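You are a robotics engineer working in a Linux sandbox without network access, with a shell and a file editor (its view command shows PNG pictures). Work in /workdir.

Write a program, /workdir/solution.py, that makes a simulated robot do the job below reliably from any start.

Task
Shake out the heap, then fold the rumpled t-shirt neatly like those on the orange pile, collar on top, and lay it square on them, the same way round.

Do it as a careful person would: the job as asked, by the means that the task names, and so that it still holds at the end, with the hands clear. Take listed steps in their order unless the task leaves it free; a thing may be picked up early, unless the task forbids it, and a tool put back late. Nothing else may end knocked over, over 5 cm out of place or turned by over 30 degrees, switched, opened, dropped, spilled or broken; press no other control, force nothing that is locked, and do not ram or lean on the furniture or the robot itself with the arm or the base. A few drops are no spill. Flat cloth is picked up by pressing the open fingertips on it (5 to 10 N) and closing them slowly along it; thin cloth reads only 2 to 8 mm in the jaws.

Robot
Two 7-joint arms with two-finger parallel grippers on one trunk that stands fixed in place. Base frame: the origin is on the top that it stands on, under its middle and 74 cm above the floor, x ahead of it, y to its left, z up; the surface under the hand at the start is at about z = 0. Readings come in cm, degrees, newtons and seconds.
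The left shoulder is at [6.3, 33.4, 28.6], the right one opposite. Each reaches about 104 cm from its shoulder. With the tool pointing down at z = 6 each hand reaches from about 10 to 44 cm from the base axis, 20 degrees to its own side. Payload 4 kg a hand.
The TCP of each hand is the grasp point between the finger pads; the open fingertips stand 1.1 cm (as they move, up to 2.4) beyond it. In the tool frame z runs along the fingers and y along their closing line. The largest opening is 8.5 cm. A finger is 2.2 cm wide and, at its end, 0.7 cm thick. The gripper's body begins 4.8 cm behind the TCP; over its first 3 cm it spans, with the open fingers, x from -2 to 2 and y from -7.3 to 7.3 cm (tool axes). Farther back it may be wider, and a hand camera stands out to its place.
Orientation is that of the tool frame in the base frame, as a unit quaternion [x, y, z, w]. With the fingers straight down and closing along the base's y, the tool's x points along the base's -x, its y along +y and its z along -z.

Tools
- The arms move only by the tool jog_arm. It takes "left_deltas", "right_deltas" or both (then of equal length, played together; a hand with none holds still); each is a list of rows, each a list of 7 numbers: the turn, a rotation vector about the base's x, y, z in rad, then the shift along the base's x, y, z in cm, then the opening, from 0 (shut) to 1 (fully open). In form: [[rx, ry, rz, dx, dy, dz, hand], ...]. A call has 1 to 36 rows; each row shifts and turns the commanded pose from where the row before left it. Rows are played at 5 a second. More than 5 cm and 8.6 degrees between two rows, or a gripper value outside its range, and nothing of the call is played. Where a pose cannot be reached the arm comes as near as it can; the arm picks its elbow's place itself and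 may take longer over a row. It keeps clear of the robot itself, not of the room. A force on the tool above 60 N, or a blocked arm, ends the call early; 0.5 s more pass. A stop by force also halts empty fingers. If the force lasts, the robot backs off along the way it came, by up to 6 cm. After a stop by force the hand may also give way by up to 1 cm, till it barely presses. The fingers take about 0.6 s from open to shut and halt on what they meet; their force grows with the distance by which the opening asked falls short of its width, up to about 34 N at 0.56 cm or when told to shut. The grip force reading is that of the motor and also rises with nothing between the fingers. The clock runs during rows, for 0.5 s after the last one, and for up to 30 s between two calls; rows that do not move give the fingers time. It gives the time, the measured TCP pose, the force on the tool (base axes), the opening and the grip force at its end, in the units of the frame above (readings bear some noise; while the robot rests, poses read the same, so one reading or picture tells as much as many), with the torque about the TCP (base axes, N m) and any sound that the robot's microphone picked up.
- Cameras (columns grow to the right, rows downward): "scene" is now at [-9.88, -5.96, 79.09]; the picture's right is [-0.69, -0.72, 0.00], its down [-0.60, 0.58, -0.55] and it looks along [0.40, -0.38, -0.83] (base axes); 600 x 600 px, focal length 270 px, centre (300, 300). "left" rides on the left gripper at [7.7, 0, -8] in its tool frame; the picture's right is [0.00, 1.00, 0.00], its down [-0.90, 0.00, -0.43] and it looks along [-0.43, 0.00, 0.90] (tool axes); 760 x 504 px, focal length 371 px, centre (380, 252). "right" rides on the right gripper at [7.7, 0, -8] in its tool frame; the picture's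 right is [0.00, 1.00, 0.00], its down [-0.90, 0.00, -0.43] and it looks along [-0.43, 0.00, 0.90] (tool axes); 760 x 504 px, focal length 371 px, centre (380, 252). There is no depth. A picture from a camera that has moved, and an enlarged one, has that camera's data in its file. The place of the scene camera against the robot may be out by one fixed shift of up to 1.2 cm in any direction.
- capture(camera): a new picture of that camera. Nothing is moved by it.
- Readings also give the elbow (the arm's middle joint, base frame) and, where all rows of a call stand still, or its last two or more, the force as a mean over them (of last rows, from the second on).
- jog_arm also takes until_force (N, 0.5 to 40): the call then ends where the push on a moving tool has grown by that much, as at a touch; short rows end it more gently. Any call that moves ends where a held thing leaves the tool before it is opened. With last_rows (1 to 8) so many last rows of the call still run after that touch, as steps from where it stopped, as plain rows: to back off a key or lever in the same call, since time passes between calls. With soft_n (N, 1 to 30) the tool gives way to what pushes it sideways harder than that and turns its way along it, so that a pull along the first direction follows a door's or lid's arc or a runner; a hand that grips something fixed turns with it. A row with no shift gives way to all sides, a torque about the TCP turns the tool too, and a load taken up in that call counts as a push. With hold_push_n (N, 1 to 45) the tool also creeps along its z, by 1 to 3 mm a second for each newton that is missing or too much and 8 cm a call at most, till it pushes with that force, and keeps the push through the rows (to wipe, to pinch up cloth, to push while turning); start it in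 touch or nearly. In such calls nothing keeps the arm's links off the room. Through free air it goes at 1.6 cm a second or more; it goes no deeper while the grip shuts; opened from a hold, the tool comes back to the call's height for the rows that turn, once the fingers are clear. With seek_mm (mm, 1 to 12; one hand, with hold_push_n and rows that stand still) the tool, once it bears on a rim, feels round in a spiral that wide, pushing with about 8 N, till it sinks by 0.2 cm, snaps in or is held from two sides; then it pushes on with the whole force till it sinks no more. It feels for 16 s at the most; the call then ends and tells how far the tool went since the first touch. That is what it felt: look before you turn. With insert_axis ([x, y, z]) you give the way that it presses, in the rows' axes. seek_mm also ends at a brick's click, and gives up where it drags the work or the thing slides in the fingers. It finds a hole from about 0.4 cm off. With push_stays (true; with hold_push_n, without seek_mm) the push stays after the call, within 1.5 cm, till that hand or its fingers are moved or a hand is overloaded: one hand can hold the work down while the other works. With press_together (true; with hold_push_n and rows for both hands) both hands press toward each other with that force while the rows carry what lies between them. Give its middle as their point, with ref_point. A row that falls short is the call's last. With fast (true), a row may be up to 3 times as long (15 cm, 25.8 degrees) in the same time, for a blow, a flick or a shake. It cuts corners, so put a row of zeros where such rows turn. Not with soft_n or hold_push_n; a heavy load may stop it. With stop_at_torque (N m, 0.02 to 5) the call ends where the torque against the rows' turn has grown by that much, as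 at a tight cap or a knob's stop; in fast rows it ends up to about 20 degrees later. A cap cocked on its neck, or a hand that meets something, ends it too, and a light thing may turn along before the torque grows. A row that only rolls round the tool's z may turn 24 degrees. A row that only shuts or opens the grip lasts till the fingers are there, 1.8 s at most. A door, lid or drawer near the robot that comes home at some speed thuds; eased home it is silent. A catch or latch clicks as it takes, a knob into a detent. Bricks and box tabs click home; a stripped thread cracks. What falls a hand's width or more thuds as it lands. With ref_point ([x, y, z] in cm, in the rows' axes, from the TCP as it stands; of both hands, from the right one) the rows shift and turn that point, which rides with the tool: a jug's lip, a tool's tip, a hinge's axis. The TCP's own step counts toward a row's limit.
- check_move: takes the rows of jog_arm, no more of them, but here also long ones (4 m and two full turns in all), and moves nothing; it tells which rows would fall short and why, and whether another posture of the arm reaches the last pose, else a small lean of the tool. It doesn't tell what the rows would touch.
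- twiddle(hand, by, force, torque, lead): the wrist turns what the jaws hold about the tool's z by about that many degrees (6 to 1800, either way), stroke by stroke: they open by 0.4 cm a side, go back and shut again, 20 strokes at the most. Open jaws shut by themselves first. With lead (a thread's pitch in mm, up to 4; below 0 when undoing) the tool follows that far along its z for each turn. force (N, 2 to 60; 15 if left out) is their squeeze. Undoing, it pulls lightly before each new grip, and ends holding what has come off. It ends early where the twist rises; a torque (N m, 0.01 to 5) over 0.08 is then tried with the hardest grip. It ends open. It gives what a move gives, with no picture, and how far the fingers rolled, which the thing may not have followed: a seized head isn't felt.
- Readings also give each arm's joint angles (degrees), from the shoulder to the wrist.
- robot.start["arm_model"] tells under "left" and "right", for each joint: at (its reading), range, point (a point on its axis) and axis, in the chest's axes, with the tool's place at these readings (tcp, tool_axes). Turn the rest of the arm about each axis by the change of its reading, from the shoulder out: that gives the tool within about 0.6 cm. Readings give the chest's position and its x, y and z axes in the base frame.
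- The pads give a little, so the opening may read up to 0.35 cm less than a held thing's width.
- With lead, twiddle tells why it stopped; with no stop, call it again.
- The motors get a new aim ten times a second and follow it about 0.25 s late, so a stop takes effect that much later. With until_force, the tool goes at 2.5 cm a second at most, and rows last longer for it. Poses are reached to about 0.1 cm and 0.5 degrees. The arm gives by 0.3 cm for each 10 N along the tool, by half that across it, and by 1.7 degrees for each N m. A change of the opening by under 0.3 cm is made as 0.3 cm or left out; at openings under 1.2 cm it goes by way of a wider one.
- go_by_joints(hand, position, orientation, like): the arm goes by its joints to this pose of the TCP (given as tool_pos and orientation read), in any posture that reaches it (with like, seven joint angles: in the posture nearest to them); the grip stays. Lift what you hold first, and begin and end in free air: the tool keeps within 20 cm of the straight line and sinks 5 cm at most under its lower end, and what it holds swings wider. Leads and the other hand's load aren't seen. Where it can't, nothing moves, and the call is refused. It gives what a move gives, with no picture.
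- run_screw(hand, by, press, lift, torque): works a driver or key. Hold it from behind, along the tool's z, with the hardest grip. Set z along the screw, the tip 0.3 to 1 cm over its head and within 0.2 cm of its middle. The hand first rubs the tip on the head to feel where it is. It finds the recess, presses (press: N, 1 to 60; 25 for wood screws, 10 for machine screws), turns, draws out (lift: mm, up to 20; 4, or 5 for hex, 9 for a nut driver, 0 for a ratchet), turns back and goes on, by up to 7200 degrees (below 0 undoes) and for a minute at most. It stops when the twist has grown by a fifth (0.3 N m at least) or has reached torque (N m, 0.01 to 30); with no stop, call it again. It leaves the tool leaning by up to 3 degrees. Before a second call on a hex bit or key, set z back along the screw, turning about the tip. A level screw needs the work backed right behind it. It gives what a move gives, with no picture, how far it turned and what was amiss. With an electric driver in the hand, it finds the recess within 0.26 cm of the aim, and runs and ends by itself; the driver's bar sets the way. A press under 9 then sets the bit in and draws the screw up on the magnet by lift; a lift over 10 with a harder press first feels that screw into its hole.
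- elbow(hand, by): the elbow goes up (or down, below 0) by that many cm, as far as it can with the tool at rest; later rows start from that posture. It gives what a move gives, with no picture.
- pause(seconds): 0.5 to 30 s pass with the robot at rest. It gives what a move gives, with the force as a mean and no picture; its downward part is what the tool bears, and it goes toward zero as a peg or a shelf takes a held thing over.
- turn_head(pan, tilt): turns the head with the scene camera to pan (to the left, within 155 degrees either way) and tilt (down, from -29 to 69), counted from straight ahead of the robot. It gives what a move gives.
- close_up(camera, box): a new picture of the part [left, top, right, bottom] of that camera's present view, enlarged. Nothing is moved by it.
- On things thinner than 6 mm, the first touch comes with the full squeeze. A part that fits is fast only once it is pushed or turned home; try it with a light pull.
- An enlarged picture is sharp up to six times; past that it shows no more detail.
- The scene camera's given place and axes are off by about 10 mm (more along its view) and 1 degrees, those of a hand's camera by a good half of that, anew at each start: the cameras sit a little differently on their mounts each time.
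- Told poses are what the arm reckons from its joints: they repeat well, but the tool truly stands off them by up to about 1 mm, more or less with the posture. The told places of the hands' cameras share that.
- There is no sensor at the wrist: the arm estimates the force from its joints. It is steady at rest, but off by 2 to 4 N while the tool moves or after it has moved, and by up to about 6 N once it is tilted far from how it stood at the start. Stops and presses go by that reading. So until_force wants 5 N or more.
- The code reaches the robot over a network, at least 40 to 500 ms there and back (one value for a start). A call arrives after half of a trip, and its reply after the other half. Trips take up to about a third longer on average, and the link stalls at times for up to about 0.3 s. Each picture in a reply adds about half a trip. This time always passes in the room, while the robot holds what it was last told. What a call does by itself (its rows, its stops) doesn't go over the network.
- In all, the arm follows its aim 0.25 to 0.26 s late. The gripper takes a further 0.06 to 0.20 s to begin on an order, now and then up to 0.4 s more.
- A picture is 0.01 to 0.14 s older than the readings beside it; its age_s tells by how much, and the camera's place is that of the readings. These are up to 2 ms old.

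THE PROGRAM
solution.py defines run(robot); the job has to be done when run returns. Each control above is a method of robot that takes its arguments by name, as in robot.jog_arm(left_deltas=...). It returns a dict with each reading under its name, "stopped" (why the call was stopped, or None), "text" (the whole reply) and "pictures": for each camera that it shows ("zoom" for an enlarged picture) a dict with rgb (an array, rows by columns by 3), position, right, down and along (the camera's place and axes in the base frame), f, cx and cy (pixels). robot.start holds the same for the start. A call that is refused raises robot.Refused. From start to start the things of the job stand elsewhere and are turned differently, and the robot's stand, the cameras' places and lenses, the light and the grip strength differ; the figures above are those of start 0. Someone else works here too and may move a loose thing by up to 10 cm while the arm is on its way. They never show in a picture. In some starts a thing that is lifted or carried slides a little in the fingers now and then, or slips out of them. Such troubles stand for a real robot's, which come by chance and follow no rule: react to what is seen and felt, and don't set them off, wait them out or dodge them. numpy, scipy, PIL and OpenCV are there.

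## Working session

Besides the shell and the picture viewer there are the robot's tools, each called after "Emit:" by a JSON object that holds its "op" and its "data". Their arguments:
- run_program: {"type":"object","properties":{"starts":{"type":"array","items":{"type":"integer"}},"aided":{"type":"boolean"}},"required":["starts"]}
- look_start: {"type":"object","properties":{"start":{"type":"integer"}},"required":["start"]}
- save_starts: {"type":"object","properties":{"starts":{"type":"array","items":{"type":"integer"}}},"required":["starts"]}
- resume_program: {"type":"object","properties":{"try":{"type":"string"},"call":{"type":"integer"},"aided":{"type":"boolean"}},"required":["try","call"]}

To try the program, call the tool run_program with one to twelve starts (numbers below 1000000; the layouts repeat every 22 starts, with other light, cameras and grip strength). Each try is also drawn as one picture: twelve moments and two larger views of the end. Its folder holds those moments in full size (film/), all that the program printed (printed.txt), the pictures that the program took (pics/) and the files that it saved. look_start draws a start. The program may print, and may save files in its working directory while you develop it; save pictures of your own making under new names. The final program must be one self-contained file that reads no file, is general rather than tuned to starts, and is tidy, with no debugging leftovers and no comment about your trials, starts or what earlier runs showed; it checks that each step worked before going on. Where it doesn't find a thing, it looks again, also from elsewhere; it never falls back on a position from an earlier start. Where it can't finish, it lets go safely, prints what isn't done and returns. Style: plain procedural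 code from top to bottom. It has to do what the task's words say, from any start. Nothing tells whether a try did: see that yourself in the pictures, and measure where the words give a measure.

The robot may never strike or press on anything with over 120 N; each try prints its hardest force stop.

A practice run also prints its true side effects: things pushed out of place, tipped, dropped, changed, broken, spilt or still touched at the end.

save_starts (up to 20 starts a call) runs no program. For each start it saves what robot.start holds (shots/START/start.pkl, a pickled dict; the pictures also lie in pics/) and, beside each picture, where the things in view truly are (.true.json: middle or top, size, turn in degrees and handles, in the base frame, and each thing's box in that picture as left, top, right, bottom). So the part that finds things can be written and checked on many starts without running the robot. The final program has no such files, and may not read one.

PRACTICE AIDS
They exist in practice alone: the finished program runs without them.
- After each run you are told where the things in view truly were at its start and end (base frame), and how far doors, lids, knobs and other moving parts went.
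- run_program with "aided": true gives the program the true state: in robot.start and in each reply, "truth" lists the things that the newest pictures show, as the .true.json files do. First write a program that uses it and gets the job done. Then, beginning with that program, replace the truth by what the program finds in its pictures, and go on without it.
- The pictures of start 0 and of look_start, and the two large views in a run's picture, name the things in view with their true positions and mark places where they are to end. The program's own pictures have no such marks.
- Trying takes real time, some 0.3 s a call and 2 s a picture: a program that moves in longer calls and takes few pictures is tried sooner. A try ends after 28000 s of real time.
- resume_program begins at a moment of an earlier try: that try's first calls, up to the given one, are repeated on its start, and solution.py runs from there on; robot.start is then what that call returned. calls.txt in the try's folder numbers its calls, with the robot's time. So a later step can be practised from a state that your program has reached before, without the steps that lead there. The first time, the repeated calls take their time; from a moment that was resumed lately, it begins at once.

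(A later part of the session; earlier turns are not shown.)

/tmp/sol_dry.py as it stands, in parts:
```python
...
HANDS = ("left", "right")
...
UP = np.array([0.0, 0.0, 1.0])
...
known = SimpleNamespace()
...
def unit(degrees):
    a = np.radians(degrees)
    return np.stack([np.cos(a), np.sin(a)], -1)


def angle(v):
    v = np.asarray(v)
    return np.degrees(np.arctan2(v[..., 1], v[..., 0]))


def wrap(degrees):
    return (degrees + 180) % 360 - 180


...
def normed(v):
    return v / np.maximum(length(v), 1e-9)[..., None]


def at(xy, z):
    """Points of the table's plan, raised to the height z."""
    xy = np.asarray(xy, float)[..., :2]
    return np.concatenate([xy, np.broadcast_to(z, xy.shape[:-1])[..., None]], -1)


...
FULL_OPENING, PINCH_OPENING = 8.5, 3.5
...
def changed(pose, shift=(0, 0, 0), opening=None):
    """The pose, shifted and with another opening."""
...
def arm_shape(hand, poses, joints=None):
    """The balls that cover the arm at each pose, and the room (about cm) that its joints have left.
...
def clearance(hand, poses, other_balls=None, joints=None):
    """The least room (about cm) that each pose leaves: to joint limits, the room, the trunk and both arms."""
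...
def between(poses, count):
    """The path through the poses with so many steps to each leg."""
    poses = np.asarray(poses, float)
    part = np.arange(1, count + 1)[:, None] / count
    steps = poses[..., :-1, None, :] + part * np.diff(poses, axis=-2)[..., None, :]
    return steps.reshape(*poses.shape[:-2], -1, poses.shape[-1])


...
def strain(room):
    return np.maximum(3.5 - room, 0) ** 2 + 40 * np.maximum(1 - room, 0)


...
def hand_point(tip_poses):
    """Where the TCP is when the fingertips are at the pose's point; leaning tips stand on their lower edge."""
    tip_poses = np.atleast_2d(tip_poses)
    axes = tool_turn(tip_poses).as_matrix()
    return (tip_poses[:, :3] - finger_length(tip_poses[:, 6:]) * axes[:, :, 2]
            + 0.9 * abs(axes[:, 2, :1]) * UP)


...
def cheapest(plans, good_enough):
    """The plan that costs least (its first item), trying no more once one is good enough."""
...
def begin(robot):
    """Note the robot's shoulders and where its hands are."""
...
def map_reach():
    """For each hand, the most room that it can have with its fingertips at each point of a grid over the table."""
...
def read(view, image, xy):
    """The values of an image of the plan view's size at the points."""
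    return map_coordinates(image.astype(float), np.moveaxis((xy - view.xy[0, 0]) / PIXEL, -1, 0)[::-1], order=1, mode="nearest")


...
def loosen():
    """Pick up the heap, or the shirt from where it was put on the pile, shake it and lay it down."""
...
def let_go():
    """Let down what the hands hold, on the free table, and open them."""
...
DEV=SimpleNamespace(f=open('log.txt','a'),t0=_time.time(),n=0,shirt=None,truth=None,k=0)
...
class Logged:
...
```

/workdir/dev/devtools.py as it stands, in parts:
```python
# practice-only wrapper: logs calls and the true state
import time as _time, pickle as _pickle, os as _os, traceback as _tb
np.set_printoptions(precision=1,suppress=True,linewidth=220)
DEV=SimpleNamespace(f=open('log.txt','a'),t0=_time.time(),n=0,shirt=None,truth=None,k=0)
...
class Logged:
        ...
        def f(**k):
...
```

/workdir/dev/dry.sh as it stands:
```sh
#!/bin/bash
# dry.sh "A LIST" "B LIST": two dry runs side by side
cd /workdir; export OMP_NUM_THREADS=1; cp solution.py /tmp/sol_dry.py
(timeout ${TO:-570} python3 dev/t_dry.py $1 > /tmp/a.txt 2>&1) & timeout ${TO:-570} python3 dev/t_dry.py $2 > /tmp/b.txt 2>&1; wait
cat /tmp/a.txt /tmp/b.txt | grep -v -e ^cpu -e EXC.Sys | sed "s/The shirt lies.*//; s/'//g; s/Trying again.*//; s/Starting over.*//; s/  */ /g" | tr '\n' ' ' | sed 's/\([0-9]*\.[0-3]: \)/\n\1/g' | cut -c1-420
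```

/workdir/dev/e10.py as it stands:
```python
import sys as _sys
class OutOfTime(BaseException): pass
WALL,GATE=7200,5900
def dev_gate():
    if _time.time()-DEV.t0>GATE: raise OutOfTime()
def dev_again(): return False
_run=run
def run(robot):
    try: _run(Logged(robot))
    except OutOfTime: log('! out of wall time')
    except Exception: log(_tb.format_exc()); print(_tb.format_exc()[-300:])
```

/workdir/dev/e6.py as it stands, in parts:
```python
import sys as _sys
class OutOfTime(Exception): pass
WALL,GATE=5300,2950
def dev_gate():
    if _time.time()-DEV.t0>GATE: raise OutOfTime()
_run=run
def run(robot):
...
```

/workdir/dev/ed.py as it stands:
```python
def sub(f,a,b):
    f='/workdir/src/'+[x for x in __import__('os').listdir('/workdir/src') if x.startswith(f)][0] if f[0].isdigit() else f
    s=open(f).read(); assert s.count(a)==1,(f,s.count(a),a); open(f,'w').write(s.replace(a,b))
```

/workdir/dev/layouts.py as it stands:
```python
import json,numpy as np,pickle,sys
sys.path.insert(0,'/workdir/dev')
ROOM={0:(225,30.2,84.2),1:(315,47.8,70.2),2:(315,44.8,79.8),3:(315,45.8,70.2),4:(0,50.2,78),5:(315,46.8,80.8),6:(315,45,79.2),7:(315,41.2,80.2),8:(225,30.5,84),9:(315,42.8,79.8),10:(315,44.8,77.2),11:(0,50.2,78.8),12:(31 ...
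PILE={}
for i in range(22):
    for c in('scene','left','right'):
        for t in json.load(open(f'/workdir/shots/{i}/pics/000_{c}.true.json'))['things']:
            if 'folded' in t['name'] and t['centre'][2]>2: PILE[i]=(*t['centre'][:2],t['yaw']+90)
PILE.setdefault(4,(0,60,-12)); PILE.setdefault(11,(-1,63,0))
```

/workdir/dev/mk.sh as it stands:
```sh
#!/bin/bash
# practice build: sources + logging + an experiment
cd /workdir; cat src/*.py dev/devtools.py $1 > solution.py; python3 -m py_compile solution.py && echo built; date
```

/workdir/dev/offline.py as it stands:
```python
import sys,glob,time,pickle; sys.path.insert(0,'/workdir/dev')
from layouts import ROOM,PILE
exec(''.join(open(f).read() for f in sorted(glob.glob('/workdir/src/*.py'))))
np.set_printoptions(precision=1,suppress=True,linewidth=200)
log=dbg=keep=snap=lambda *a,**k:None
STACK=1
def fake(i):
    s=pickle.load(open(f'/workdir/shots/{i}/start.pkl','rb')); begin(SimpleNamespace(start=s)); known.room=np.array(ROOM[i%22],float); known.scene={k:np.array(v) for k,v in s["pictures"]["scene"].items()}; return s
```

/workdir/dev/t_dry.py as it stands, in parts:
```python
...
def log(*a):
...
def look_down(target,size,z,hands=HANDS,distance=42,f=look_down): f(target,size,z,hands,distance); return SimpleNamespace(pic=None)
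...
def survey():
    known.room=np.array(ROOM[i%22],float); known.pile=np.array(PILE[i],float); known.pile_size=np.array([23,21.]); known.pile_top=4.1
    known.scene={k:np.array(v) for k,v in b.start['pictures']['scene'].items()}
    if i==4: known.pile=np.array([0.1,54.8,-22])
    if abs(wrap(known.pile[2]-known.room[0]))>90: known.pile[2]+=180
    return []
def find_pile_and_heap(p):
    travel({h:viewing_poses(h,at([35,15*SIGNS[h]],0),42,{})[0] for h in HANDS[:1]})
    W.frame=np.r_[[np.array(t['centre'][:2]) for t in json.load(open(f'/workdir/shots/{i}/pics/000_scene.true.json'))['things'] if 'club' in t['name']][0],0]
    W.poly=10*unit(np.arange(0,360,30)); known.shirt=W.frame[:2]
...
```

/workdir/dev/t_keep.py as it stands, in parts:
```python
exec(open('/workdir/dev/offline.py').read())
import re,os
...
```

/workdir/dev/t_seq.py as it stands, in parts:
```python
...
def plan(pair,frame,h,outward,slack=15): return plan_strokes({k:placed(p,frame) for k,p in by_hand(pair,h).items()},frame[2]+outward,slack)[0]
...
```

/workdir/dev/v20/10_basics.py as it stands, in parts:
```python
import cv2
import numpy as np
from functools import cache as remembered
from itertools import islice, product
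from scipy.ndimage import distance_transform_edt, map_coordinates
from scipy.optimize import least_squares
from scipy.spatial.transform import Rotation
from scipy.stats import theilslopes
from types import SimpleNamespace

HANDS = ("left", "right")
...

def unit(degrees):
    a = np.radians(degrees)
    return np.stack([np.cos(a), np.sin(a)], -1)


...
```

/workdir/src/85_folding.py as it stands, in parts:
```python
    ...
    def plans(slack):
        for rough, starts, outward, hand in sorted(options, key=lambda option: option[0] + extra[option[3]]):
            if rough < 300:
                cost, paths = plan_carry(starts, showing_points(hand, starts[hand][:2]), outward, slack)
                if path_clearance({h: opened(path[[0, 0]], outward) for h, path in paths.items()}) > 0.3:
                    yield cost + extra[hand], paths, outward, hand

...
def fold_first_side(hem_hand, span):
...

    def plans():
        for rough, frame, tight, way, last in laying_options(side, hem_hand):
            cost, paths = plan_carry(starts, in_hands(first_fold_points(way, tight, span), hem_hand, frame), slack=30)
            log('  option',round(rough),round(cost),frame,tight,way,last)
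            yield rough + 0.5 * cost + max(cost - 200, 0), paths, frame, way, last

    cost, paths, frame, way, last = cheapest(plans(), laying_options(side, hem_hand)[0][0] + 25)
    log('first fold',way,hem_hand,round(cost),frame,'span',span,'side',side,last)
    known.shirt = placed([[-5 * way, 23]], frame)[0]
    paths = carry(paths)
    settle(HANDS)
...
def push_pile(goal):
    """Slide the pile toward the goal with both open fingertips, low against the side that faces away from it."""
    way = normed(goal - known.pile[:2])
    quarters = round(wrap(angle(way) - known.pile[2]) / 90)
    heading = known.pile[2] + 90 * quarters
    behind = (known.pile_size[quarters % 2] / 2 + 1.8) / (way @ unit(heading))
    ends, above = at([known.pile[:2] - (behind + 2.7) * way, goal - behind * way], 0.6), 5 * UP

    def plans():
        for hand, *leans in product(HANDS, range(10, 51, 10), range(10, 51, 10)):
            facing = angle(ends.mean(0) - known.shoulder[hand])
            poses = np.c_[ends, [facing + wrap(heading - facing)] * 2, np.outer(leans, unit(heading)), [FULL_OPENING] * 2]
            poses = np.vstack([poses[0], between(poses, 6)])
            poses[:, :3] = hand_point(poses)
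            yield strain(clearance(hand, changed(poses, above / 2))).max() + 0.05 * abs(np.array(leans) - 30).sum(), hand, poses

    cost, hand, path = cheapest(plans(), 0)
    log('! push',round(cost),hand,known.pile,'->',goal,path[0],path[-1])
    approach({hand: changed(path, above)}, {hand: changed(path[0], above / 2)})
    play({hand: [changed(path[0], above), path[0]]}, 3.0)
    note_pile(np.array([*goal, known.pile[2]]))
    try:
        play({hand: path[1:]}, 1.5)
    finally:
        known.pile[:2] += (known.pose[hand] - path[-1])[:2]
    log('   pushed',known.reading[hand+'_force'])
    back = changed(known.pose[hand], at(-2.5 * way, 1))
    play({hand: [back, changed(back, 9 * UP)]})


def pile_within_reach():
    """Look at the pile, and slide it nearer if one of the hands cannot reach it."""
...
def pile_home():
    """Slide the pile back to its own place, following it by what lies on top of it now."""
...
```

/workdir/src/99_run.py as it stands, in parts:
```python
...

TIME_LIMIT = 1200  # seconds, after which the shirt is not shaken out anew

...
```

```bash
cd /workdir; cat > dev/t_push.py <<'EOF'
exec(open('/workdir/dev/offline.py').read())
fake(4); known.pile_size=np.array([23,21.]); known.pile_top=4.1
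src=open('/workdir/src/85_folding.py').read()
for a,b in (([0.1,54.8,-22],[21.6,50.2]),([21.6,50.2,-22],[0.1,54.8]),([-1.5,62.5,-4],[23,53]),([23,53,-4],[-1.5,62.5])):
    known.pile=np.array(a,float); goal=np.array(b,float)
    way = normed(goal - known.pile[:2]); quarters = round(wrap(angle(way) - known.pile[2]) / 90); heading = known.pile[2] + 90 * quarters
    behind = (known.pile_size[quarters % 2] / 2 + 1.8) / (way @ unit(heading))
    ends, above = at([known.pile[:2] - (behind + 2.7) * way, goal - behind * way], 0.6), 5 * UP
    print(a,b)
    for lean in (0,5,10,20,30,40,50):
        facing = angle(ends.mean(0) - known.shoulder['left'])
        poses = np.c_[ends, [facing + wrap(heading - facing)] * 2, np.outer([lean]*2, unit(heading)), [FULL_OPENING] * 2]
        poses = np.vstack([poses[0], between(poses, 6)]); poses[:, :3] = hand_point(poses)
        print('  ',lean,clearance('left',changed(poses,above/2)),arm_shape('left',poses)[1])
EOF
python3 dev/t_push.py
```

```text
[0.1, 54.8, -22] [21.6, 50.2]
   0 [ 0.8  1.8  2.2  0.5 -1.6 -3.  -3.8] [ 0.8  1.8  1.5 -0.1 -2.2 -3.6 -4.4]
   5 [ 0.4  1.3  2.3  2.4  0.1 -1.7 -2.9] [ 0.4  1.3  2.3  1.9 -0.4 -2.3 -3.5]
   10 [ 0.1  0.8  1.7  2.5  1.9 -0.2 -1.8] [ 0.1  0.8  1.7  2.2  1.4 -0.7 -2.4]
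   20 [-0.5  0.1  0.7  1.   1.4  1.7  0.8] [-0.5  0.1  0.5  0.7  0.9  0.9  0.5]
   30 [-0.9 -0.4 -0.   0.1  0.2  0.3  0.3] [-0.9 -0.4 -0.2 -0.1 -0.1 -0.2 -0.4]
   40 [-1.2 -0.8 -0.5 -0.5 -0.5 -0.5 -0.7] [-1.2 -0.8 -0.7 -0.7 -0.7 -0.9 -1.2]
   50 [-1.5 -1.1 -0.8 -0.9 -0.9 -1.1 -1.3] [-1.5 -1.1 -1.  -1.  -1.1 -1.3 -1.6]
[21.6, 50.2, -22] [0.1, 54.8]
   0 [ 3.2  2.4  2.3  1.2 -1.  -2.6 -3.6] [ 2.7  2.2  1.7  0.7 -1.5 -3.2 -4.3]
   5 [ 3.2  2.5  2.5  2.5  0.1 -2.  -3.5] [ 3.4  2.9  2.4  1.9 -0.5 -2.6 -4.1]
   10 [ 0.6  2.5  2.5  2.5  1.3 -1.2 -3.1] [ 3.5  3.6  3.1  2.6  0.8 -1.7 -3.7]
   20 [-4.4 -0.4  2.4  2.5  2.5  1.1 -1.5] [ 2.   2.1  2.1  2.   1.8  0.8 -1.9]
   30 [-9.1 -5.1 -1.1  1.1  0.9  0.6  0.1] [ 1.1  1.   0.9  0.7  0.4 -0.2 -1.2]
   40 [-13.4  -9.3  -5.3  -1.3  -0.1  -0.5  -1.1] [ 0.6  0.4  0.2 -0.1 -0.5 -1.  -1.9]
   50 [-17.  -13.   -9.   -5.   -0.9  -1.2  -1.9] [ 0.2 -0.  -0.3 -0.6 -1.  -1.6 -2.4]
[-1.5, 62.5, -4] [23, 53]
   0 [2.1 2.4 2.4 2.4 2.4 2.2 1.2] [2.4 3.3 2.8 2.3 1.8 1.5 0.7]
   5 [1.8 2.5 2.5 2.5 2.5 2.4 1.1] [1.8 2.6 3.3 2.7 2.2 1.8 0.6]
   10 [1.3 2.  2.5 2.5 2.5 2.5 1.2] [1.3 2.  2.8 3.3 2.8 2.3 0.8]
   20 [0.4 0.9 1.5 2.3 2.5 2.5 2.2] [0.4 0.9 1.5 2.3 3.3 3.4 1.8]
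   30 [-0.4  0.1  0.6  1.2  1.9  2.1  1.6] [-0.4  0.1  0.6  1.2  1.9  1.3  0.5]
   40 [-0.9 -0.6 -0.2  0.3  0.9  0.6 -0.1] [-0.9 -0.6 -0.2  0.3  0.7  0.1 -0.8]
   50 [-1.4 -1.1 -0.8 -0.4  0.1 -0.3 -1.1] [-1.4 -1.1 -0.8 -0.4 -0.1 -0.7 -1.7]
[23, 53, -4] [-1.5, 62.5]
   0 [2.7 2.4 2.4 2.2 1.3 0.7 0.9] [2.7 2.3 1.9 1.5 0.8 0.2 0.4]
   5 [1.7 2.5 2.5 2.5 2.5 1.7 1.5] [1.7 2.5 2.7 2.3 1.9 1.2 1. ]
   10 [-0.9  1.8  2.5  2.5  2.5  2.5  2.2] [1.  1.6 2.4 3.  2.6 2.3 1.8]
   20 [-6.2 -1.7  1.2  1.7  2.3  2.5  2.5] [0.2 0.6 1.  1.4 1.8 2.3 2.7]
   30 [-11.3  -6.8  -2.3   0.7   1.    1.3   1.6] [-0.3 -0.   0.2  0.4  0.6  0.8  0.9]
   40 [-15.9 -11.4  -6.9  -2.4   0.2   0.2   0.3] [-0.6 -0.4 -0.3 -0.2 -0.1 -0.1 -0.2]
   50 [-19.8 -15.3 -10.8  -6.3  -1.8  -0.5  -0.6] [-0.7 -0.7 -0.6 -0.6 -0.6 -0.7 -0.9]
```

```bash
cd /workdir; cat > /tmp/ed5.py <<'EOF'
exec(open('/workdir/dev/ed.py').read())
s=open('/workdir/src/85_folding.py').read()
a=s.index('    def plans():\n        for hand, *leans in'); b=s.index('    cost, hand, path = cheapest(plans(), 0)')
s=s[:a]+'''    def plans():
        for hand, first, last, aside in product(HANDS, (5, 10, 20), (10, 20, 30), (0, 1, -1)):
            facing, across = angle(ends.mean(0) - known.shoulder[hand]), aside * unit(heading + 90)
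            poses = np.c_[ends + at(1.5 * across, 0.6 * abs(aside)), [facing + wrap(heading - facing)] * 2,
                          np.outer([first, last], unit(heading)) - 8 * across, [FULL_OPENING] * 2]
            poses = np.vstack([poses[0], between(poses, 6)])
            poses[:, :3] = hand_point(poses)
            yield strain(clearance(hand, changed(poses, above / 2))).max() + 3 * abs(aside) - 0.1 * first, hand, poses

'''+s[b:]
s=s.replace("cost, hand, path = cheapest(plans(), 0)","cost, hand, path = min(plans(), key=lambda plan: plan[0])")
open('/workdir/src/85_folding.py','w').write(s)
EOF
python3 /tmp/ed5.py; cat > dev/e11.py <<'EOF'
import sys as _sys
class OutOfTime(BaseException): pass
WALL,GATE=1500,1400
def dev_gate():
    if _time.time()-DEV.t0>GATE: raise OutOfTime()
def dev_again(): return False
def fold_and_stack():
    loosen()
    pile_within_reach()
    known.pile_top-=1
    pile_home()
    look_down(known.pile,44,4); log('TRUTH',DEV.truth)
_run=run
def run(robot):
    try: _run(Logged(robot))
    except OutOfTime: log('! out of wall time')
    except Exception: log(_tb.format_exc()); print(_tb.format_exc()[-300:])
EOF
bash dev/mk.sh dev/e11.py; cat dev/fakebot.py; TO=400 bash dev/dry.sh "4.0" "11.1"
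```

```text
built
# kinematic stand-in for catching plain bugs before a real try (exec'd after solution.py)
import pickle
class Bot:
    Refused=RuntimeError
    def __init__(s,i):
        s.start=pickle.load(open(f'/workdir/shots/{i}/start.pkl','rb')); s.r={k:v for k,v in s.start.items() if k!='pictures'}; s.low=(9,None); s.resets=s.short=0
    def jog_arm(s,**k):
        r=s.r=dict(s.r); r['stopped']=None; r['text']=''
        n=len(k.get('left_deltas',k.get('right_deltas',[]))); assert 0<n<=36
        cs={h:9 for h in HANDS}
        for i in range(n):
            P={}
            for h in HANDS:
                if h+'_deltas' in k:
                    row=k[h+'_deltas'][i]; lim=3 if k.get('fast') else 1
                    assert np.linalg.norm(row[3:6])<=5*lim and np.degrees(np.linalg.norm(row[:3]))<=8.6*lim,row
                    r[h+'_tool_pos']=list(np.add(r[h+'_tool_pos'],row[3:6])); r[h+'_orientation']=list((Rotation.from_rotvec(row[:3])*Rotation.from_quat(r[h+'_orientation'])).as_quat()); r[h+'_width']=max(row[6]*8.5,0.25)
                P[h]=poses_of(r[h+'_tool_pos'],Rotation.from_quat(r[h+'_orientation']),r[h+'_width'])[0]
                j=np.array([r[h+'_joint angles']])
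                for _ in range(3): j=stepped(h,j,P[h])
                r[h+'_joint angles']=list(j[0])
                off=np.linalg.norm(chain(h,j)[2][0]-P[h][:3])
                if off>1.5 and h+'_deltas' in k: s.short=max(s.short,round(off,1))
            for h in HANDS:
                c=clearance(h,P[h],arm_shape(OTHER[h],P[OTHER[h]],np.array(r[OTHER[h]+'_joint angles']))[0],np.array(r[h+'_joint angles']))[0]
                cs[h]=min(cs[h],round(c,1))
                if c<s.low[0] and h+'_deltas' in k: s.low=(round(c,1),h,P[h].round(),np.round(r[h+'_joint angles']))
        r['time']=round(r['time']+0.5+0.2*n,1)
        if os.environ.get('T'): print('\n   ',[f.name for f in _tb.extract_stack()][-5:-2],n,*[f'{h[0]}{P[h].round()} j{np.round(r[h+"_joint angles"])} c{cs[h]}' for h in HANDS if h+'_deltas' in k],end='')
        return r
    def go_by_joints(s,hand,position,orientation,like):
        s.r=dict(s.r); s.r[hand+'_joint angles']=like; s.r['time']+=2; s.resets+=1; return s.r
    def elbow(s,hand,by):
        s.r=dict(s.r); j=np.array([s.r[hand+'_joint angles']]); s.r['time']+=1.5; s.resets+=1
        for _ in range(12):
            j[0,2]-=np.sign(j[0,2])*min(max(abs(j[0,2])-20,0),6); j=stepped(hand,j,known.pose[hand],np.arange(7)!=2)
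        s.r[hand+'_joint angles']=list(j[0]); return s.r

4.0: ! push 5 left [ 0.1 54.8 -22. ] -> [21.6 50.2] [-15.2 59.7 2.4 -22. 1.6 -9.3 8.5] [ 8.9 54.6 2.4 -22. 6.3 -11.2 8.5] | ! push 13 left [ 21.6 50.2 -22. ] -> [ 0.1 54.8] [ 38.2 48.4 2.4 158. -7.6 -5.5 8.5] [ 14.1 53.5 2.4 158. -12.3 -3.7 8.5] |  
11.1: ! push 2 left [-1. 63. 0.] -> [23.4 54.1] [-16.9 68.8 1.8 0. 5. 0. 8.5] [ 9.8 58.9 1.9 0. 20. 0. 8.5] | ! push 5 left [23.4 54.1 0. ] -> [-1. 63.] [ 39.4 48.3 1.8 180. -5. 0. 8.5] [ 12.5 58.2 1.8 180. -10. 0. 8.5] |  
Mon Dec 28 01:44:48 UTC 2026
```

```bash
cd /workdir; bash dev/mk.sh dev/e10.py; (T=1 timeout 200 python3 dev/t_dry.py 4.0 > /tmp/t4.txt 2>&1 &) ; OMP_NUM_THREADS=1 timeout 300 python3 dev/t_dry.py 14.0 ; sed 's/  */ /g' /tmp/t4.txt | sed -n '/take_tip/,/LOW/p' | cut -c1-260 | tail -16
```

```text
built
14.0: spread 32+23 sw0 ll | take 26 | Z-1r 116 [ 16. -25. 338.] True | B 8 | S 17 | ! move 81 | DONE The shirt lies folded on the pile.
cpu 107.0 sim 151.2 resets 2
 ['travel', '<genexpr>', 'went'] 6 r[ 21. 7. 34. -20. -0. 0. 8.] j[ 78. 15. 12. 82. -3. 83. -86.] c4.1! move 164 | 
 ['travel', '<genexpr>', 'went'] 17 l[ 12. 0. 10. 14. -10. 6. 4.] j[ 44. 34. -40. 115. 17. 46. -107.] c2.1 r[ 30. -4. 10. 14. -19. 3. 4.] j[ 42. 33. 5. 107. -21. 55. -9.] c2.1
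 ['retried', 'lay_on_pile', 'pinch'] 3 l[ 12. -4. 3. 14. -10. 6. 4.] j[ 51. 45. -33. 111. 23. 40. -111.] c2.7 r[ 30. -4. 3. 14. -19. 3. 4.] j[ 41. 42. 3. 109. -24. 45. -5.] c2.7
 ['retried', 'lay_on_pile', 'pinch'] 14 l[ 12. -2. 3. 14. -10. 6. 0.] j[ 51. 44. -33. 115. 24. 37. -112.] c2.7 r[ 29. -2. 3. 14. -19. 3. 0.] j[ 43. 42. 3. 108. -24. 46. -7.] c2.7
 ['lay_on_pile', 'carry', 'follow'] 5 l[ 12. -2. 17. 14. -10. 0. 0.] j[ 36. 26. -48. 112. 12. 52. -103.] c2.8 r[ 29. -2. 17. 14. -20. 0. 0.] j[ 47. 29. 8. 98. -18. 70. -18.] c2.9
 ['lay_on_pile', 'carry', 'follow'] 19 l[ 37. 53. 32. -97. 0. 0. 0.] j[-46. 9. -14. 95. 2. 76. 128.] c1.9 r[ 31. 36. 32. -97. -16. 39. 0.] j[ 65. 44. 20. 56. -54. 67. -135.] c1.9
 ['lay_on_pile', 'settle', 'follow'] 4 l[ 37. 53. 32. -97. 0. 0. 0.] j[-46. 9. -14. 95. 2. 76. 128.] c6.4 r[ 31. 36. 32. -97. -16. 39. 0.] j[ 65. 44. 20. 56. -54. 67. -135.] c4.2
 ['retried', 'lay_on_pile', 'follow'] 16 l[ 16. 62. 9. -97. -10. 0. 0.] j[-63. 25. -3. 127. 18. 34. 143.] c5.1 r[ 11. 45. 8. -97. -30. 30. 0.] j[ 77. 66. 12. 53. -61. 56. -138.] c-0.8
 ['retried', 'lay_on_pile', 'release'] 5 l[ 17. 62. 16. -97. -10. 0. 4.] j[-64. 16. -6. 121. 13. 49. 147.] c5.0 r[ 14. 42. 15. -97. -30. 30. 4.] j[ 75. 58. 14. 56. -59. 61. -139.] c-0.8DONE 
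 ['travel', '<genexpr>', 'went'] 16 l[ 22. 55. 38. -82. -0. -10. 8.] j[-67. 1. -6. 93. -5. 95. 143.] c6.6 r[ 34. -23. 22. -60. 0. -0. 4.] j[ 52. 5. 36. 120. -4. 56. -75.] c1.2! push 13 left [ 21.6 50.2 -22. ] -> [ 0.1 54.8] [ 38.2 48.4 2.4 158. -7.6 -5.5 8.5] 
 ['travel', '<genexpr>', 'went'] 31 l[ 35. 51. 13. 158. -8. -6. 8.] j[ -24. 26. 11. 112. -6. 52. -119.] c3.7
 ['retried', 'pile_home', 'push_pile'] 5 l[ 38. 48. 2. 158. -8. -6. 8.] j[ -21. 39. 8. 114. -11. 36. -121.] c0.9
 ['retried', 'pile_home', 'push_pile'] 18 l[ 14. 53. 2. 158. -12. -4. 8.] j[ -46. 33. 15. 140. 1. 17. -100.] c2.1
 ['retried', 'pile_home', 'push_pile'] 3 l[ 17. 53. 12. 158. -12. -4. 8.] j[ -36. 15. 20. 133. 4. 43. -106.] c2.9
 ['travel', '<genexpr>', 'went'] 6 l[ 9. 60. 36. -165. -17. -10. 8.] j[ -41. 5. 32. 95. 11. 96. -123.] c5.4DONE The shirt lies folded on the pile.
cpu 54.3 sim 225.8 resets 6
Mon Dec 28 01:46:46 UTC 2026
```

```bash
cd /workdir; sed 's/  */ /g' /tmp/t4.txt | sed -n '10,/LOW/p' | cut -c1-250 | tail -14
```

```text
 ['retried', 'lay_on_pile', 'pinch'] 3 l[ 12. -4. 3. 14. -10. 6. 4.] j[ 51. 45. -33. 111. 23. 40. -111.] c2.7 r[ 30. -4. 3. 14. -19. 3. 4.] j[ 41. 42. 3. 109. -24. 45. -5.] c2.7
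 ['retried', 'lay_on_pile', 'pinch'] 14 l[ 12. -2. 3. 14. -10. 6. 0.] j[ 51. 44. -33. 115. 24. 37. -112.] c2.7 r[ 29. -2. 3. 14. -19. 3. 0.] j[ 43. 42. 3. 108. -24. 46. -7.] c2.7
 ['lay_on_pile', 'carry', 'follow'] 5 l[ 12. -2. 17. 14. -10. 0. 0.] j[ 36. 26. -48. 112. 12. 52. -103.] c2.8 r[ 29. -2. 17. 14. -20. 0. 0.] j[ 47. 29. 8. 98. -18. 70. -18.] c2.9
 ['lay_on_pile', 'carry', 'follow'] 19 l[ 37. 53. 32. -97. 0. 0. 0.] j[-46. 9. -14. 95. 2. 76. 128.] c1.9 r[ 31. 36. 32. -97. -16. 39. 0.] j[ 65. 44. 20. 56. -54. 67. -135.] c1.9
 ['lay_on_pile', 'settle', 'follow'] 4 l[ 37. 53. 32. -97. 0. 0. 0.] j[-46. 9. -14. 95. 2. 76. 128.] c6.4 r[ 31. 36. 32. -97. -16. 39. 0.] j[ 65. 44. 20. 56. -54. 67. -135.] c4.2
 ['retried', 'lay_on_pile', 'follow'] 16 l[ 16. 62. 9. -97. -10. 0. 0.] j[-63. 25. -3. 127. 18. 34. 143.] c5.1 r[ 11. 45. 8. -97. -30. 30. 0.] j[ 77. 66. 12. 53. -61. 56. -138.] c-0.8
 ['retried', 'lay_on_pile', 'release'] 5 l[ 17. 62. 16. -97. -10. 0. 4.] j[-64. 16. -6. 121. 13. 49. 147.] c5.0 r[ 14. 42. 15. -97. -30. 30. 4.] j[ 75. 58. 14. 56. -59. 61. -139.] c-0.8DONE 
 ['travel', '<genexpr>', 'went'] 16 l[ 22. 55. 38. -82. -0. -10. 8.] j[-67. 1. -6. 93. -5. 95. 143.] c6.6 r[ 34. -23. 22. -60. 0. -0. 4.] j[ 52. 5. 36. 120. -4. 56. -75.] c1.2! push 13 left [ 21.6 50.2 -22. ] -> [ 0.1 54.8] [ 38.2 48.4 2.4 158. -7.6 
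 ['travel', '<genexpr>', 'went'] 31 l[ 35. 51. 13. 158. -8. -6. 8.] j[ -24. 26. 11. 112. -6. 52. -119.] c3.7
 ['retried', 'pile_home', 'push_pile'] 5 l[ 38. 48. 2. 158. -8. -6. 8.] j[ -21. 39. 8. 114. -11. 36. -121.] c0.9
 ['retried', 'pile_home', 'push_pile'] 18 l[ 14. 53. 2. 158. -12. -4. 8.] j[ -46. 33. 15. 140. 1. 17. -100.] c2.1
 ['retried', 'pile_home', 'push_pile'] 3 l[ 17. 53. 12. 158. -12. -4. 8.] j[ -36. 15. 20. 133. 4. 43. -106.] c2.9
 ['travel', '<genexpr>', 'went'] 6 l[ 9. 60. 36. -165. -17. -10. 8.] j[ -41. 5. 32. 95. 11. 96. -123.] c5.4DONE The shirt lies folded on the pile.
cpu 54.3 sim 225.8 resets 6
```

```bash
cd /workdir; export OMP_NUM_THREADS=1; (T=1 timeout 330 python3 dev/t_dry.py 4.0 4.1 4.0 11.0 11.0 4.0 > /tmp/t4.txt 2>&1 &) ; timeout 330 python3 dev/t_dry.py 0.0 8.1 18.2 | cut -c1-400; sed 's/  */ /g' /tmp/t4.txt | grep -B7 LOW | cut -c1-330 | head -40; grep -c DONE /tmp/t4.txt
```

```text
0.0: spread 56+42 sw22 ll | take 11 | Z-1r 140 [ 13. -22. 330.] True | B 7 | S 57 | LIM l 0.1 | ! move 15 | DONE The shirt lies folded on the pile.
cpu 108.6 sim 149.5 resets 2
8.1: spread 25+38 sw22 rl | SHORT 1.5 | take 27 | Z-1r 165 [ 13. -26. 330.] False | take 33 | Z-1r 93 [ 14. -26. 330.] True | B 7 | S 22 | ! move 17 | DONE The shirt lies folded on the pile.
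cpu 100.0 sim 185.8 resets 1
18.2: spread 61+32 sw22 ll | take 45 | Z-1r 158 [ 13. -22. 332.] True | B 11 | S 76 | ! move 17 | DONE The shirt lies folded on the pile.
cpu 83.3 sim 159.4 resets 4
10
```

```bash
cd /workdir; cat > /tmp/ed6.py <<'EOF'
exec(open('/workdir/dev/ed.py').read())
sub('10','import cv2\nimport numpy as np\n','import time\n')
sub('10','from itertools import islice, product\n','from itertools import islice, product\nfrom types import SimpleNamespace\n\nimport cv2\nimport numpy as np\n')
sub('10','from scipy.stats import theilslopes\nfrom types import SimpleNamespace\n','from scipy.stats import theilslopes\n')
sub('10','''def unit(degrees):''','''class OutOfTime(Exception):
    """It is too late to begin the folding anew."""


def unit(degrees):''')
sub('99','TIME_LIMIT = 1200  # seconds, after which the shirt is not shaken out anew','TIME_LIMIT = 14000  # seconds of real time, after which the folding is not begun anew')
sub('99','        dev_gate()\n','''        if time.monotonic() > known.deadline:
            raise OutOfTime
''')
s=open('/workdir/src/99_run.py').read()
s=s[:s.index('def run(robot):')]+'''def run(robot):
    begin(robot)
    known.deadline = time.monotonic() + TIME_LIMIT
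    known.held = known.fold = known.home = None
    troubles = Failed, robot.Refused, ValueError  # the last comes of a picture with nothing in it to measure
    try:
        pics = survey()
        map_reach()
        find_pile_and_heap(pics)
    except troubles as why:
        print(f"Not done, and nothing was touched: {why}.")
        return
    for _ in range(25):
        try:
            let_go()
            fold_and_stack()
            print("The shirt lies folded on the pile.")
            log('! SUCCESS')
            return
        except troubles as why:
            print(f"Starting over: {why}.")
            log('FAILED',why,[f.name for f in _tb.extract_tb(_sys.exc_info()[2])][1:])
        except OutOfTime:
            log('! out of wall time')
            break
    print("Not done: the shirt does not lie neatly folded on the pile.")
    try:
        let_go()
        if known.home is not None:
            pile_home()
    except troubles as why:
        print(f"Not tidied up either: {why}.")
'''
open('/workdir/src/99_run.py','w').write(s)
sub('/workdir/dev/devtools.py','raise OutOfTime()','raise WallOut()')
EOF
python3 /tmp/ed6.py; cat > dev/e10.py <<'EOF'
import sys as _sys
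class WallOut(BaseException): pass
WALL,TIME_LIMIT=7300,5900
_fs=fold_and_stack
def fold_and_stack():
    if not hasattr(DEV,'tested') and known.pile[1]>48 and known.pile[0]<10:
        DEV.tested=1
        loosen(); pile_within_reach(); pile_home()
    _fs()
_run=run
def run(robot):
    try: _run(Logged(robot))
    except WallOut: log('! out of wall time')
    except Exception: log(_tb.format_exc()); print(_tb.format_exc()[-300:])
EOF
bash dev/mk.sh dev/e10.py; TO=300 bash dev/dry.sh "4.0" "14.1"; grep -n "\btime\b" src/*.py | head
```

```text
built

4.0: ! push 5 left [ 0.1 54.8 -22. ] -> [21.6 50.2] [-15.2 59.7 2.4 -22. 1.6 -9.3 8.5] [ 8.9 54.6 2.4 -22. 6.3 -11.2 8.5] | ! push 13 left [ 21.6 50.2 -22. ] -> [ 0.1 54.8] [ 38.2 48.4 2.4 158. -7.6 -5.5 8.5] [ 14.1 53.5 2.4 158. -12.3 -3.7 8.5] | spread 71+87 sw22 rr | take 32 | Z1l 447 [ 19. 17. 180.] False | take 22 | Z1l 274 [ 19. 17. 180.] True | B 24 | S 38 | ! push 5 left [ 0.1 54.8 -22. ] -> [21.6 50.2] [-15.
14.1: spread 32+23 sw0 ll | take 26 | Z-1r 192 [ 16. -26. 340.] False | take 19 | Z-1r 116 [ 16. -25. 338.] True | B 6 | S 67 | LIM l 0.1 | LIM l 0.5 | ! move 17 | DONE  
src/10_basics.py:1:import time
src/80_opening.py:27:    """Take the top of the heap in the hand that reaches it best, deeper each time that the fingers shut on nothing."""
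src/99_run.py:4:TIME_LIMIT = 14000  # seconds of real time, after which the folding is not begun anew
src/99_run.py:38:        if time.monotonic() > known.deadline:
src/99_run.py:71:    known.deadline = time.monotonic() + TIME_LIMIT
src/99_run.py:92:            log('! out of wall time')
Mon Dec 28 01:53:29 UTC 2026
```

Emit:
{"op": "run_program", "data": {"starts": [48,55,52,58,62,59,64,51,50,57,56,47], "aided": true}}

```text
start 48: the program ran to its end; ended at 879 s after 267 calls; force stops 0; side effects: none; picture: runs/021_start48/film.png
truly, at the start (base frame, cm): orange club t-shirt middle [31.5, 46.7, 3.5], its own corners (two of the hem, then the upper outer ends) [[23.7, 44.7, 0.2], [30.4, 48.7, 0.1], [36.0, 37.7, 0.1], [23.6, 51.8, 0.3]], the middle of its top edge [41.9, 44.4, 0.2], 17% lying open
truly, at the end (base frame, cm): orange club t-shirt middle [35.1, -4.4, 0.8], its own corners (two of the hem, then the upper outer ends) [[38.1, -30.9, 0.3], [28.4, -14.2, 1.4], [43.4, 19.5, 0.9], [17.5, -14.8, 0.1]], the middle of its top edge [27.4, 10.5, 0.2], 63% lying open; folded orange t-shirt middle [1.7, 58.3, 3.1], turned -129.0 degrees; folded orange t-shirt middle [4.5, 56.2, 1.0], turned -130.0 degrees
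Starting over: no clear way for the hands.
Starting over: the first fold is not neat.
Starting over: the shirt does not lie neatly and square on the pile.
Not done: the shirt does not lie neatly folded on the pile.
Not tidied up either: an arm would come too near something.

start 55: the program ran to its end; ended at 754 s after 252 calls; force stops 0; side effects: none; picture: runs/021_start55/film.png
truly, at the start (base frame, cm): orange club t-shirt middle [35.7, 58.4, 3.5], its own corners (two of the hem, then the upper outer ends) [[27.8, 60.0, 0.2], [35.6, 60.7, 0.1], [35.8, 48.4, 0.1], [30.9, 66.5, 0.3]], the middle of its top edge [44.0, 51.8, 0.2], 17% lying open
truly, at the end (base frame, cm): orange club t-shirt middle [-2.2, 59.0, 5.4], its own corners (two of the hem, then the upper outer ends) [[8.8, 66.4, 5.0], [9.7, 56.3, 5.4], [-3.1, 54.6, 6.3], [2.5, 58.7, 5.2]], the middle of its top edge [8.7, 61.7, 5.7], 28% lying open; folded orange t-shirt middle [-0.6, 58.6, 3.1], turned -72.0 degrees; folded orange t-shirt middle [1.4, 58.6, 1.0], turned -75.0 degrees
Trying again: no clear way for the hands.
Trying again: no clear way for the hands.
Starting over: no clear way for the hands.
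Not done: the shirt does not lie neatly folded on the pile.
Not tidied up either: no clear way for the hands.

start 52: the program ran to its end; ended at 617 s after 190 calls; force stops 1, the hardest at 62 N; side effects: club pile was pushed out of place; club pile was pushed out of place; picture: runs/021_start52/film.png
truly, at the start (base frame, cm): orange club t-shirt middle [32.1, -58.2, 3.5], its own corners (two of the hem, then the upper outer ends) [[37.9, -52.5, 0.2], [34.1, -59.4, 0.1], [23.7, -52.8, 0.1], [41.6, -58.7, 0.3]], the middle of its top edge [22.0, -61.5, 0.2], 17% lying open; folded orange t-shirt middle [54.9, -24.9, 3.1], turned 114.0 degrees; folded orange t-shirt middle [54.4, -25.8, 1.0], turned 111.0 degrees
truly, at the end (base frame, cm): orange club t-shirt middle [25.9, -5.3, 0.6], its own corners (two of the hem, then the upper outer ends) [[45.9, 12.5, 0.9], [50.8, -8.6, 2.3], [15.4, -9.6, 1.2], [10.7, 15.9, 1.6]], the middle of its top edge [5.7, -11.7, 0.2], 75% lying open; folded orange t-shirt middle [40.0, -29.0, 2.1], turned 92.0 degrees; folded orange t-shirt middle [63.5, -28.8, 1.0], turned 102.0 degrees
Starting over: the shirt does not lie neatly and square on the pile.
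Trying again: a hand was held up with the shirt in it.
Starting over: the first fold is not neat.
Not done: the shirt does not lie neatly folded on the pile.

start 58: the program ran to its end; ended at 693 s after 265 calls; force stops 0; side effects: none; picture: runs/021_start58/film.png
truly, at the start (base frame, cm): orange club t-shirt middle [34.3, -57.5, 3.5], its own corners (two of the hem, then the upper outer ends) [[38.8, -50.7, 0.2], [36.5, -58.2, 0.1], [25.0, -53.9, 0.1], [43.7, -55.9, 0.3]], the middle of its top edge [25.2, -62.8, 0.2], 17% lying open; folded orange t-shirt middle [55.3, -20.6, 3.1], turned 138.0 degrees; folded orange t-shirt middle [55.0, -21.7, 1.0], turned 135.0 degrees
truly, at the end (base frame, cm): orange club t-shirt middle [44.7, -37.8, 1.6], its own corners (two of the hem, then the upper outer ends) [[26.0, -17.7, 1.4], [40.3, -45.1, 4.6], [51.2, -52.2, 0.6], [44.3, -37.4, 1.1]], the middle of its top edge [55.3, -48.8, 2.1], 35% lying open; folded orange t-shirt middle [55.4, -20.6, 3.1], turned 137.0 degrees; folded orange t-shirt middle [55.0, -21.7, 1.0], turned 135.0 degrees
Trying again: the fingers did not shut on cloth.
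Trying again: the fingers did not shut on cloth.
Starting over: the fingers did not shut on cloth.
Starting over: the first fold is not neat.
Trying again: the fingers did not shut on cloth.
Starting over: the shirt does not lie neatly and square on the pile.
Starting over: the shirt slipped from the fingers.
Not done: the shirt does not lie neatly folded on the pile.

start 62: the program ran to its end; ended at 273 s after 106 calls; force stops 0; side effects: none; picture: runs/021_start62/film.png
truly, at the start (base frame, cm): orange club t-shirt middle [36.0, -59.2, 3.5], its own corners (two of the hem, then the upper outer ends) [[42.8, -55.0, 0.2], [37.6, -60.8, 0.1], [29.0, -52.0, 0.1], [45.0, -61.7, 0.3]], the middle of its top edge [25.4, -60.1, 0.2], 17% lying open; folded orange t-shirt middle [47.8, -26.2, 3.1], turned 138.0 degrees; folded orange t-shirt middle [47.5, -27.3, 1.0], turned 135.0 degrees
truly, at the end (base frame, cm): orange club t-shirt middle [49.0, -26.1, 5.3], its own corners (two of the hem, then the upper outer ends) [[47.1, -39.8, 5.5], [39.1, -31.0, 4.8], [48.1, -32.3, 5.3], [44.7, -29.9, 4.7]], the middle of its top edge [39.4, -33.6, 4.8], 29% lying open; folded orange t-shirt middle [47.8, -26.2, 3.1], turned 138.0 degrees; folded orange t-shirt middle [47.5, -27.3, 1.0], turned 135.0 degrees
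The shirt lies folded on the pile.

start 59: the program ran to its end; ended at 529 s after 189 calls; force stops 0; side effects: none; picture: runs/021_start59/film.png
truly, at the start (base frame, cm): orange club t-shirt middle [60.4, 24.9, 3.5], its own corners (two of the hem, then the upper outer ends) [[53.7, 29.4, 0.2], [61.2, 27.1, 0.1], [56.7, 15.6, 0.1], [59.0, 34.2, 0.3]], the middle of its top edge [65.6, 15.6, 0.2], 17% lying open; folded orange t-shirt middle [39.6, 40.7, 3.1], turned -126.0 degrees; folded orange t-shirt middle [41.3, 40.7, 1.0], turned -128.0 degrees
truly, at the end (base frame, cm): orange club t-shirt middle [35.7, 7.1, 0.7], its own corners (two of the hem, then the upper outer ends) [[16.5, 28.0, 0.8], [11.7, 8.0, 0.9], [47.6, 4.0, 2.0], [53.8, 24.9, 0.8]], the middle of its top edge [50.0, -1.8, 0.2], 69% lying open; folded orange t-shirt middle [39.6, 40.7, 3.1], turned -126.0 degrees; folded orange t-shirt middle [41.3, 40.7, 1.0], turned -128.0 degrees
Trying again: the fingers did not shut on cloth.
Trying again: the shirt's tip was not caught.
Starting over: the fingers did not shut on cloth.
Starting over: the first fold is not neat.
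Not done: the shirt does not lie neatly folded on the pile.

start 64: the program ran to its end; ended at 601 s after 256 calls; force stops 0; side effects: none; picture: runs/021_start64/film.png
truly, at the start (base frame, cm): orange club t-shirt middle [63.8, 25.9, 3.5], its own corners (two of the hem, then the upper outer ends) [[56.9, 30.2, 0.2], [64.5, 28.1, 0.1], [60.5, 16.5, 0.1], [62.0, 35.2, 0.3]], the middle of its top edge [69.4, 16.9, 0.2], 17% lying open; folded orange t-shirt middle [40.3, 44.4, 3.1], turned -127.0 degrees; folded orange t-shirt middle [41.9, 44.4, 1.0], turned -130.0 degrees
truly, at the end (base frame, cm): orange club t-shirt middle [44.2, 0.0, 0.5], its own corners (two of the hem, then the upper outer ends) [[70.7, 14.9, 1.4], [39.1, 18.4, 1.0], [23.7, -14.6, 0.1], [38.5, 18.0, 0.4]], the middle of its top edge [29.5, -8.1, 0.2], 56% lying open; folded orange t-shirt middle [41.9, 44.4, 1.0], turned -130.0 degrees; folded orange t-shirt middle [40.3, 44.4, 3.1], turned -127.0 degrees
Starting over: the first fold is not neat.
Starting over: the first fold is not neat.
Starting over: the shirt is not folded like those on the pile.
Not done: the shirt does not lie neatly folded on the pile.

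start 51: the program ran to its end; ended at 714 s after 272 calls; force stops 0; side effects: none; picture: runs/021_start51/film.png
truly, at the start (base frame, cm): orange club t-shirt middle [62.7, 23.1, 3.5], its own corners (two of the hem, then the upper outer ends) [[57.7, 29.5, 0.2], [64.1, 24.9, 0.1], [56.3, 15.4, 0.1], [64.2, 32.4, 0.3]], the middle of its top edge [64.8, 12.7, 0.2], 18% lying open; folded orange t-shirt middle [39.0, 46.0, 3.1], turned -119.0 degrees; folded orange t-shirt middle [40.6, 46.2, 1.0], turned -121.0 degrees
truly, at the end (base frame, cm): orange club t-shirt middle [39.0, 4.4, 0.9], its own corners (two of the hem, then the upper outer ends) [[32.8, 26.3, 1.3], [20.4, 3.7, 0.4], [23.5, 4.1, 0.1], [65.5, 12.8, 2.2]], the middle of its top edge [41.0, 12.2, 0.2], 49% lying open; folded orange t-shirt middle [39.0, 46.0, 3.1], turned -119.0 degrees; folded orange t-shirt middle [40.6, 46.2, 1.0], turned -121.0 degrees
Trying again: the shirt's tip was not caught.
Starting over: the first fold is not neat.
Trying again: the fingers did not shut on cloth.
Starting over: the first fold is not neat.
Starting over: the first fold is not neat.
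Starting over: the shirt is not folded like those on the pile.
Not done: the shirt does not lie neatly folded on the pile.

start 50: the program ran to its end; ended at 454 s after 177 calls; force stops 0; side effects: none; picture: runs/021_start50/film.png
truly, at the start (base frame, cm): orange club t-shirt middle [54.9, 16.0, 3.5], its own corners (two of the hem, then the upper outer ends) [[51.4, 23.2, 0.2], [56.7, 17.5, 0.1], [47.1, 9.8, 0.1], [58.4, 24.8, 0.3]], the middle of its top edge [54.8, 5.4, 0.2], 17% lying open; folded orange t-shirt middle [38.2, 43.5, 3.1], turned -159.0 degrees; folded orange t-shirt middle [39.2, 43.1, 1.0], turned -162.0 degrees
truly, at the end (base frame, cm): orange club t-shirt middle [37.7, 43.7, 5.6], its own corners (two of the hem, then the upper outer ends) [[46.0, 36.7, 5.1], [32.6, 34.8, 5.3], [40.5, 38.1, 5.3], [38.4, 36.8, 6.3]], the middle of its top edge [42.0, 31.9, 4.3], 28% lying open; folded orange t-shirt middle [38.2, 43.5, 3.1], turned -159.0 degrees; folded orange t-shirt middle [39.2, 43.1, 1.0], turned -162.0 degrees
Starting over: the first fold is not neat.
The shirt lies folded on the pile.

start 57: the program ran to its end; ended at 326 s after 125 calls; force stops 1, the hardest at 92 N; side effects: none; picture: runs/021_start57/film.png
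truly, at the start (base frame, cm): orange club t-shirt middle [65.5, 22.8, 3.5], its own corners (two of the hem, then the upper outer ends) [[62.1, 30.1, 0.2], [67.3, 24.3, 0.1], [57.4, 16.8, 0.1], [69.1, 31.5, 0.3]], the middle of its top edge [65.1, 12.2, 0.2], 17% lying open; folded orange t-shirt middle [42.3, 43.3, 3.1], turned -122.0 degrees; folded orange t-shirt middle [43.9, 43.5, 1.0], turned -125.0 degrees
truly, at the end (base frame, cm): orange club t-shirt middle [41.7, 43.6, 5.5], its own corners (two of the hem, then the upper outer ends) [[54.5, 43.5, 4.3], [45.9, 32.4, 5.2], [46.8, 40.8, 4.6], [46.2, 38.9, 5.7]], the middle of its top edge [51.1, 37.1, 4.3], 29% lying open; folded orange t-shirt middle [42.3, 43.3, 3.1], turned -122.0 degrees; folded orange t-shirt middle [43.9, 43.5, 1.0], turned -125.0 degrees
Starting over: a hand was held up with the shirt in it.
The shirt lies folded on the pile.

start 56: the program ran to its end; ended at 649 s after 274 calls; force stops 0; side effects: none; picture: runs/021_start56/film.png
truly, at the start (base frame, cm): orange club t-shirt middle [58.1, 16.9, 3.5], its own corners (two of the hem, then the upper outer ends) [[51.3, 21.3, 0.2], [58.8, 19.1, 0.1], [54.5, 7.6, 0.1], [56.5, 26.2, 0.3]], the middle of its top edge [63.4, 7.7, 0.2], 17% lying open; folded orange t-shirt middle [37.1, 37.4, 3.1], turned -136.0 degrees; folded orange t-shirt middle [37.9, 37.0, 1.0], turned -139.0 degrees
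truly, at the end (base frame, cm): orange club t-shirt middle [40.6, -1.6, 1.0], its own corners (two of the hem, then the upper outer ends) [[36.0, 15.0, 0.2], [56.8, 20.9, 0.4], [25.9, 9.9, 1.0], [25.9, -16.1, 0.8]], the middle of its top edge [35.8, -15.1, 0.2], 50% lying open; folded orange t-shirt middle [37.9, 37.0, 1.0], turned -139.0 degrees; folded orange t-shirt middle [37.2, 37.5, 3.1], turned -136.0 degrees
Trying again: the shirt slipped from the fingers.
Starting over: the first fold is not neat.
Starting over: the shirt does not lie neatly and square on the pile.
Not done: the shirt does not lie neatly folded on the pile.

start 47: the program ran to its end; ended at 697 s after 234 calls; force stops 0; side effects: none; picture: runs/021_start47/film.png
truly, at the start (base frame, cm): orange club t-shirt middle [53.3, 9.1, 3.5], its own corners (two of the hem, then the upper outer ends) [[49.1, 16.0, 0.2], [54.9, 10.8, 0.1], [46.2, 2.1, 0.1], [55.8, 18.2, 0.3]], the middle of its top edge [54.3, -1.4, 0.2], 17% lying open; folded orange t-shirt middle [34.2, 40.8, 3.1], turned -130.0 degrees; folded orange t-shirt middle [35.7, 40.5, 1.0], turned -132.0 degrees
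truly, at the end (base frame, cm): orange club t-shirt middle [33.6, 12.8, 1.5], its own corners (two of the hem, then the upper outer ends) [[53.0, 27.6, 1.2], [47.8, 10.5, 0.9], [26.1, -0.5, 0.1], [31.8, 8.0, 6.5]], the middle of its top edge [24.5, 2.2, 3.5], 39% lying open; folded orange t-shirt middle [34.2, 40.8, 3.1], turned -130.0 degrees; folded orange t-shirt middle [35.7, 40.5, 1.0], turned -132.0 degrees
Trying again: an arm would come too near something.
Starting over: the shirt is not folded like those on the pile.
Trying again: an arm would come too near something.
Trying again: an arm would come too near something.
Starting over: the shirt does not lie neatly and square on the pile.
Not done: the shirt does not lie neatly folded on the pile.
```

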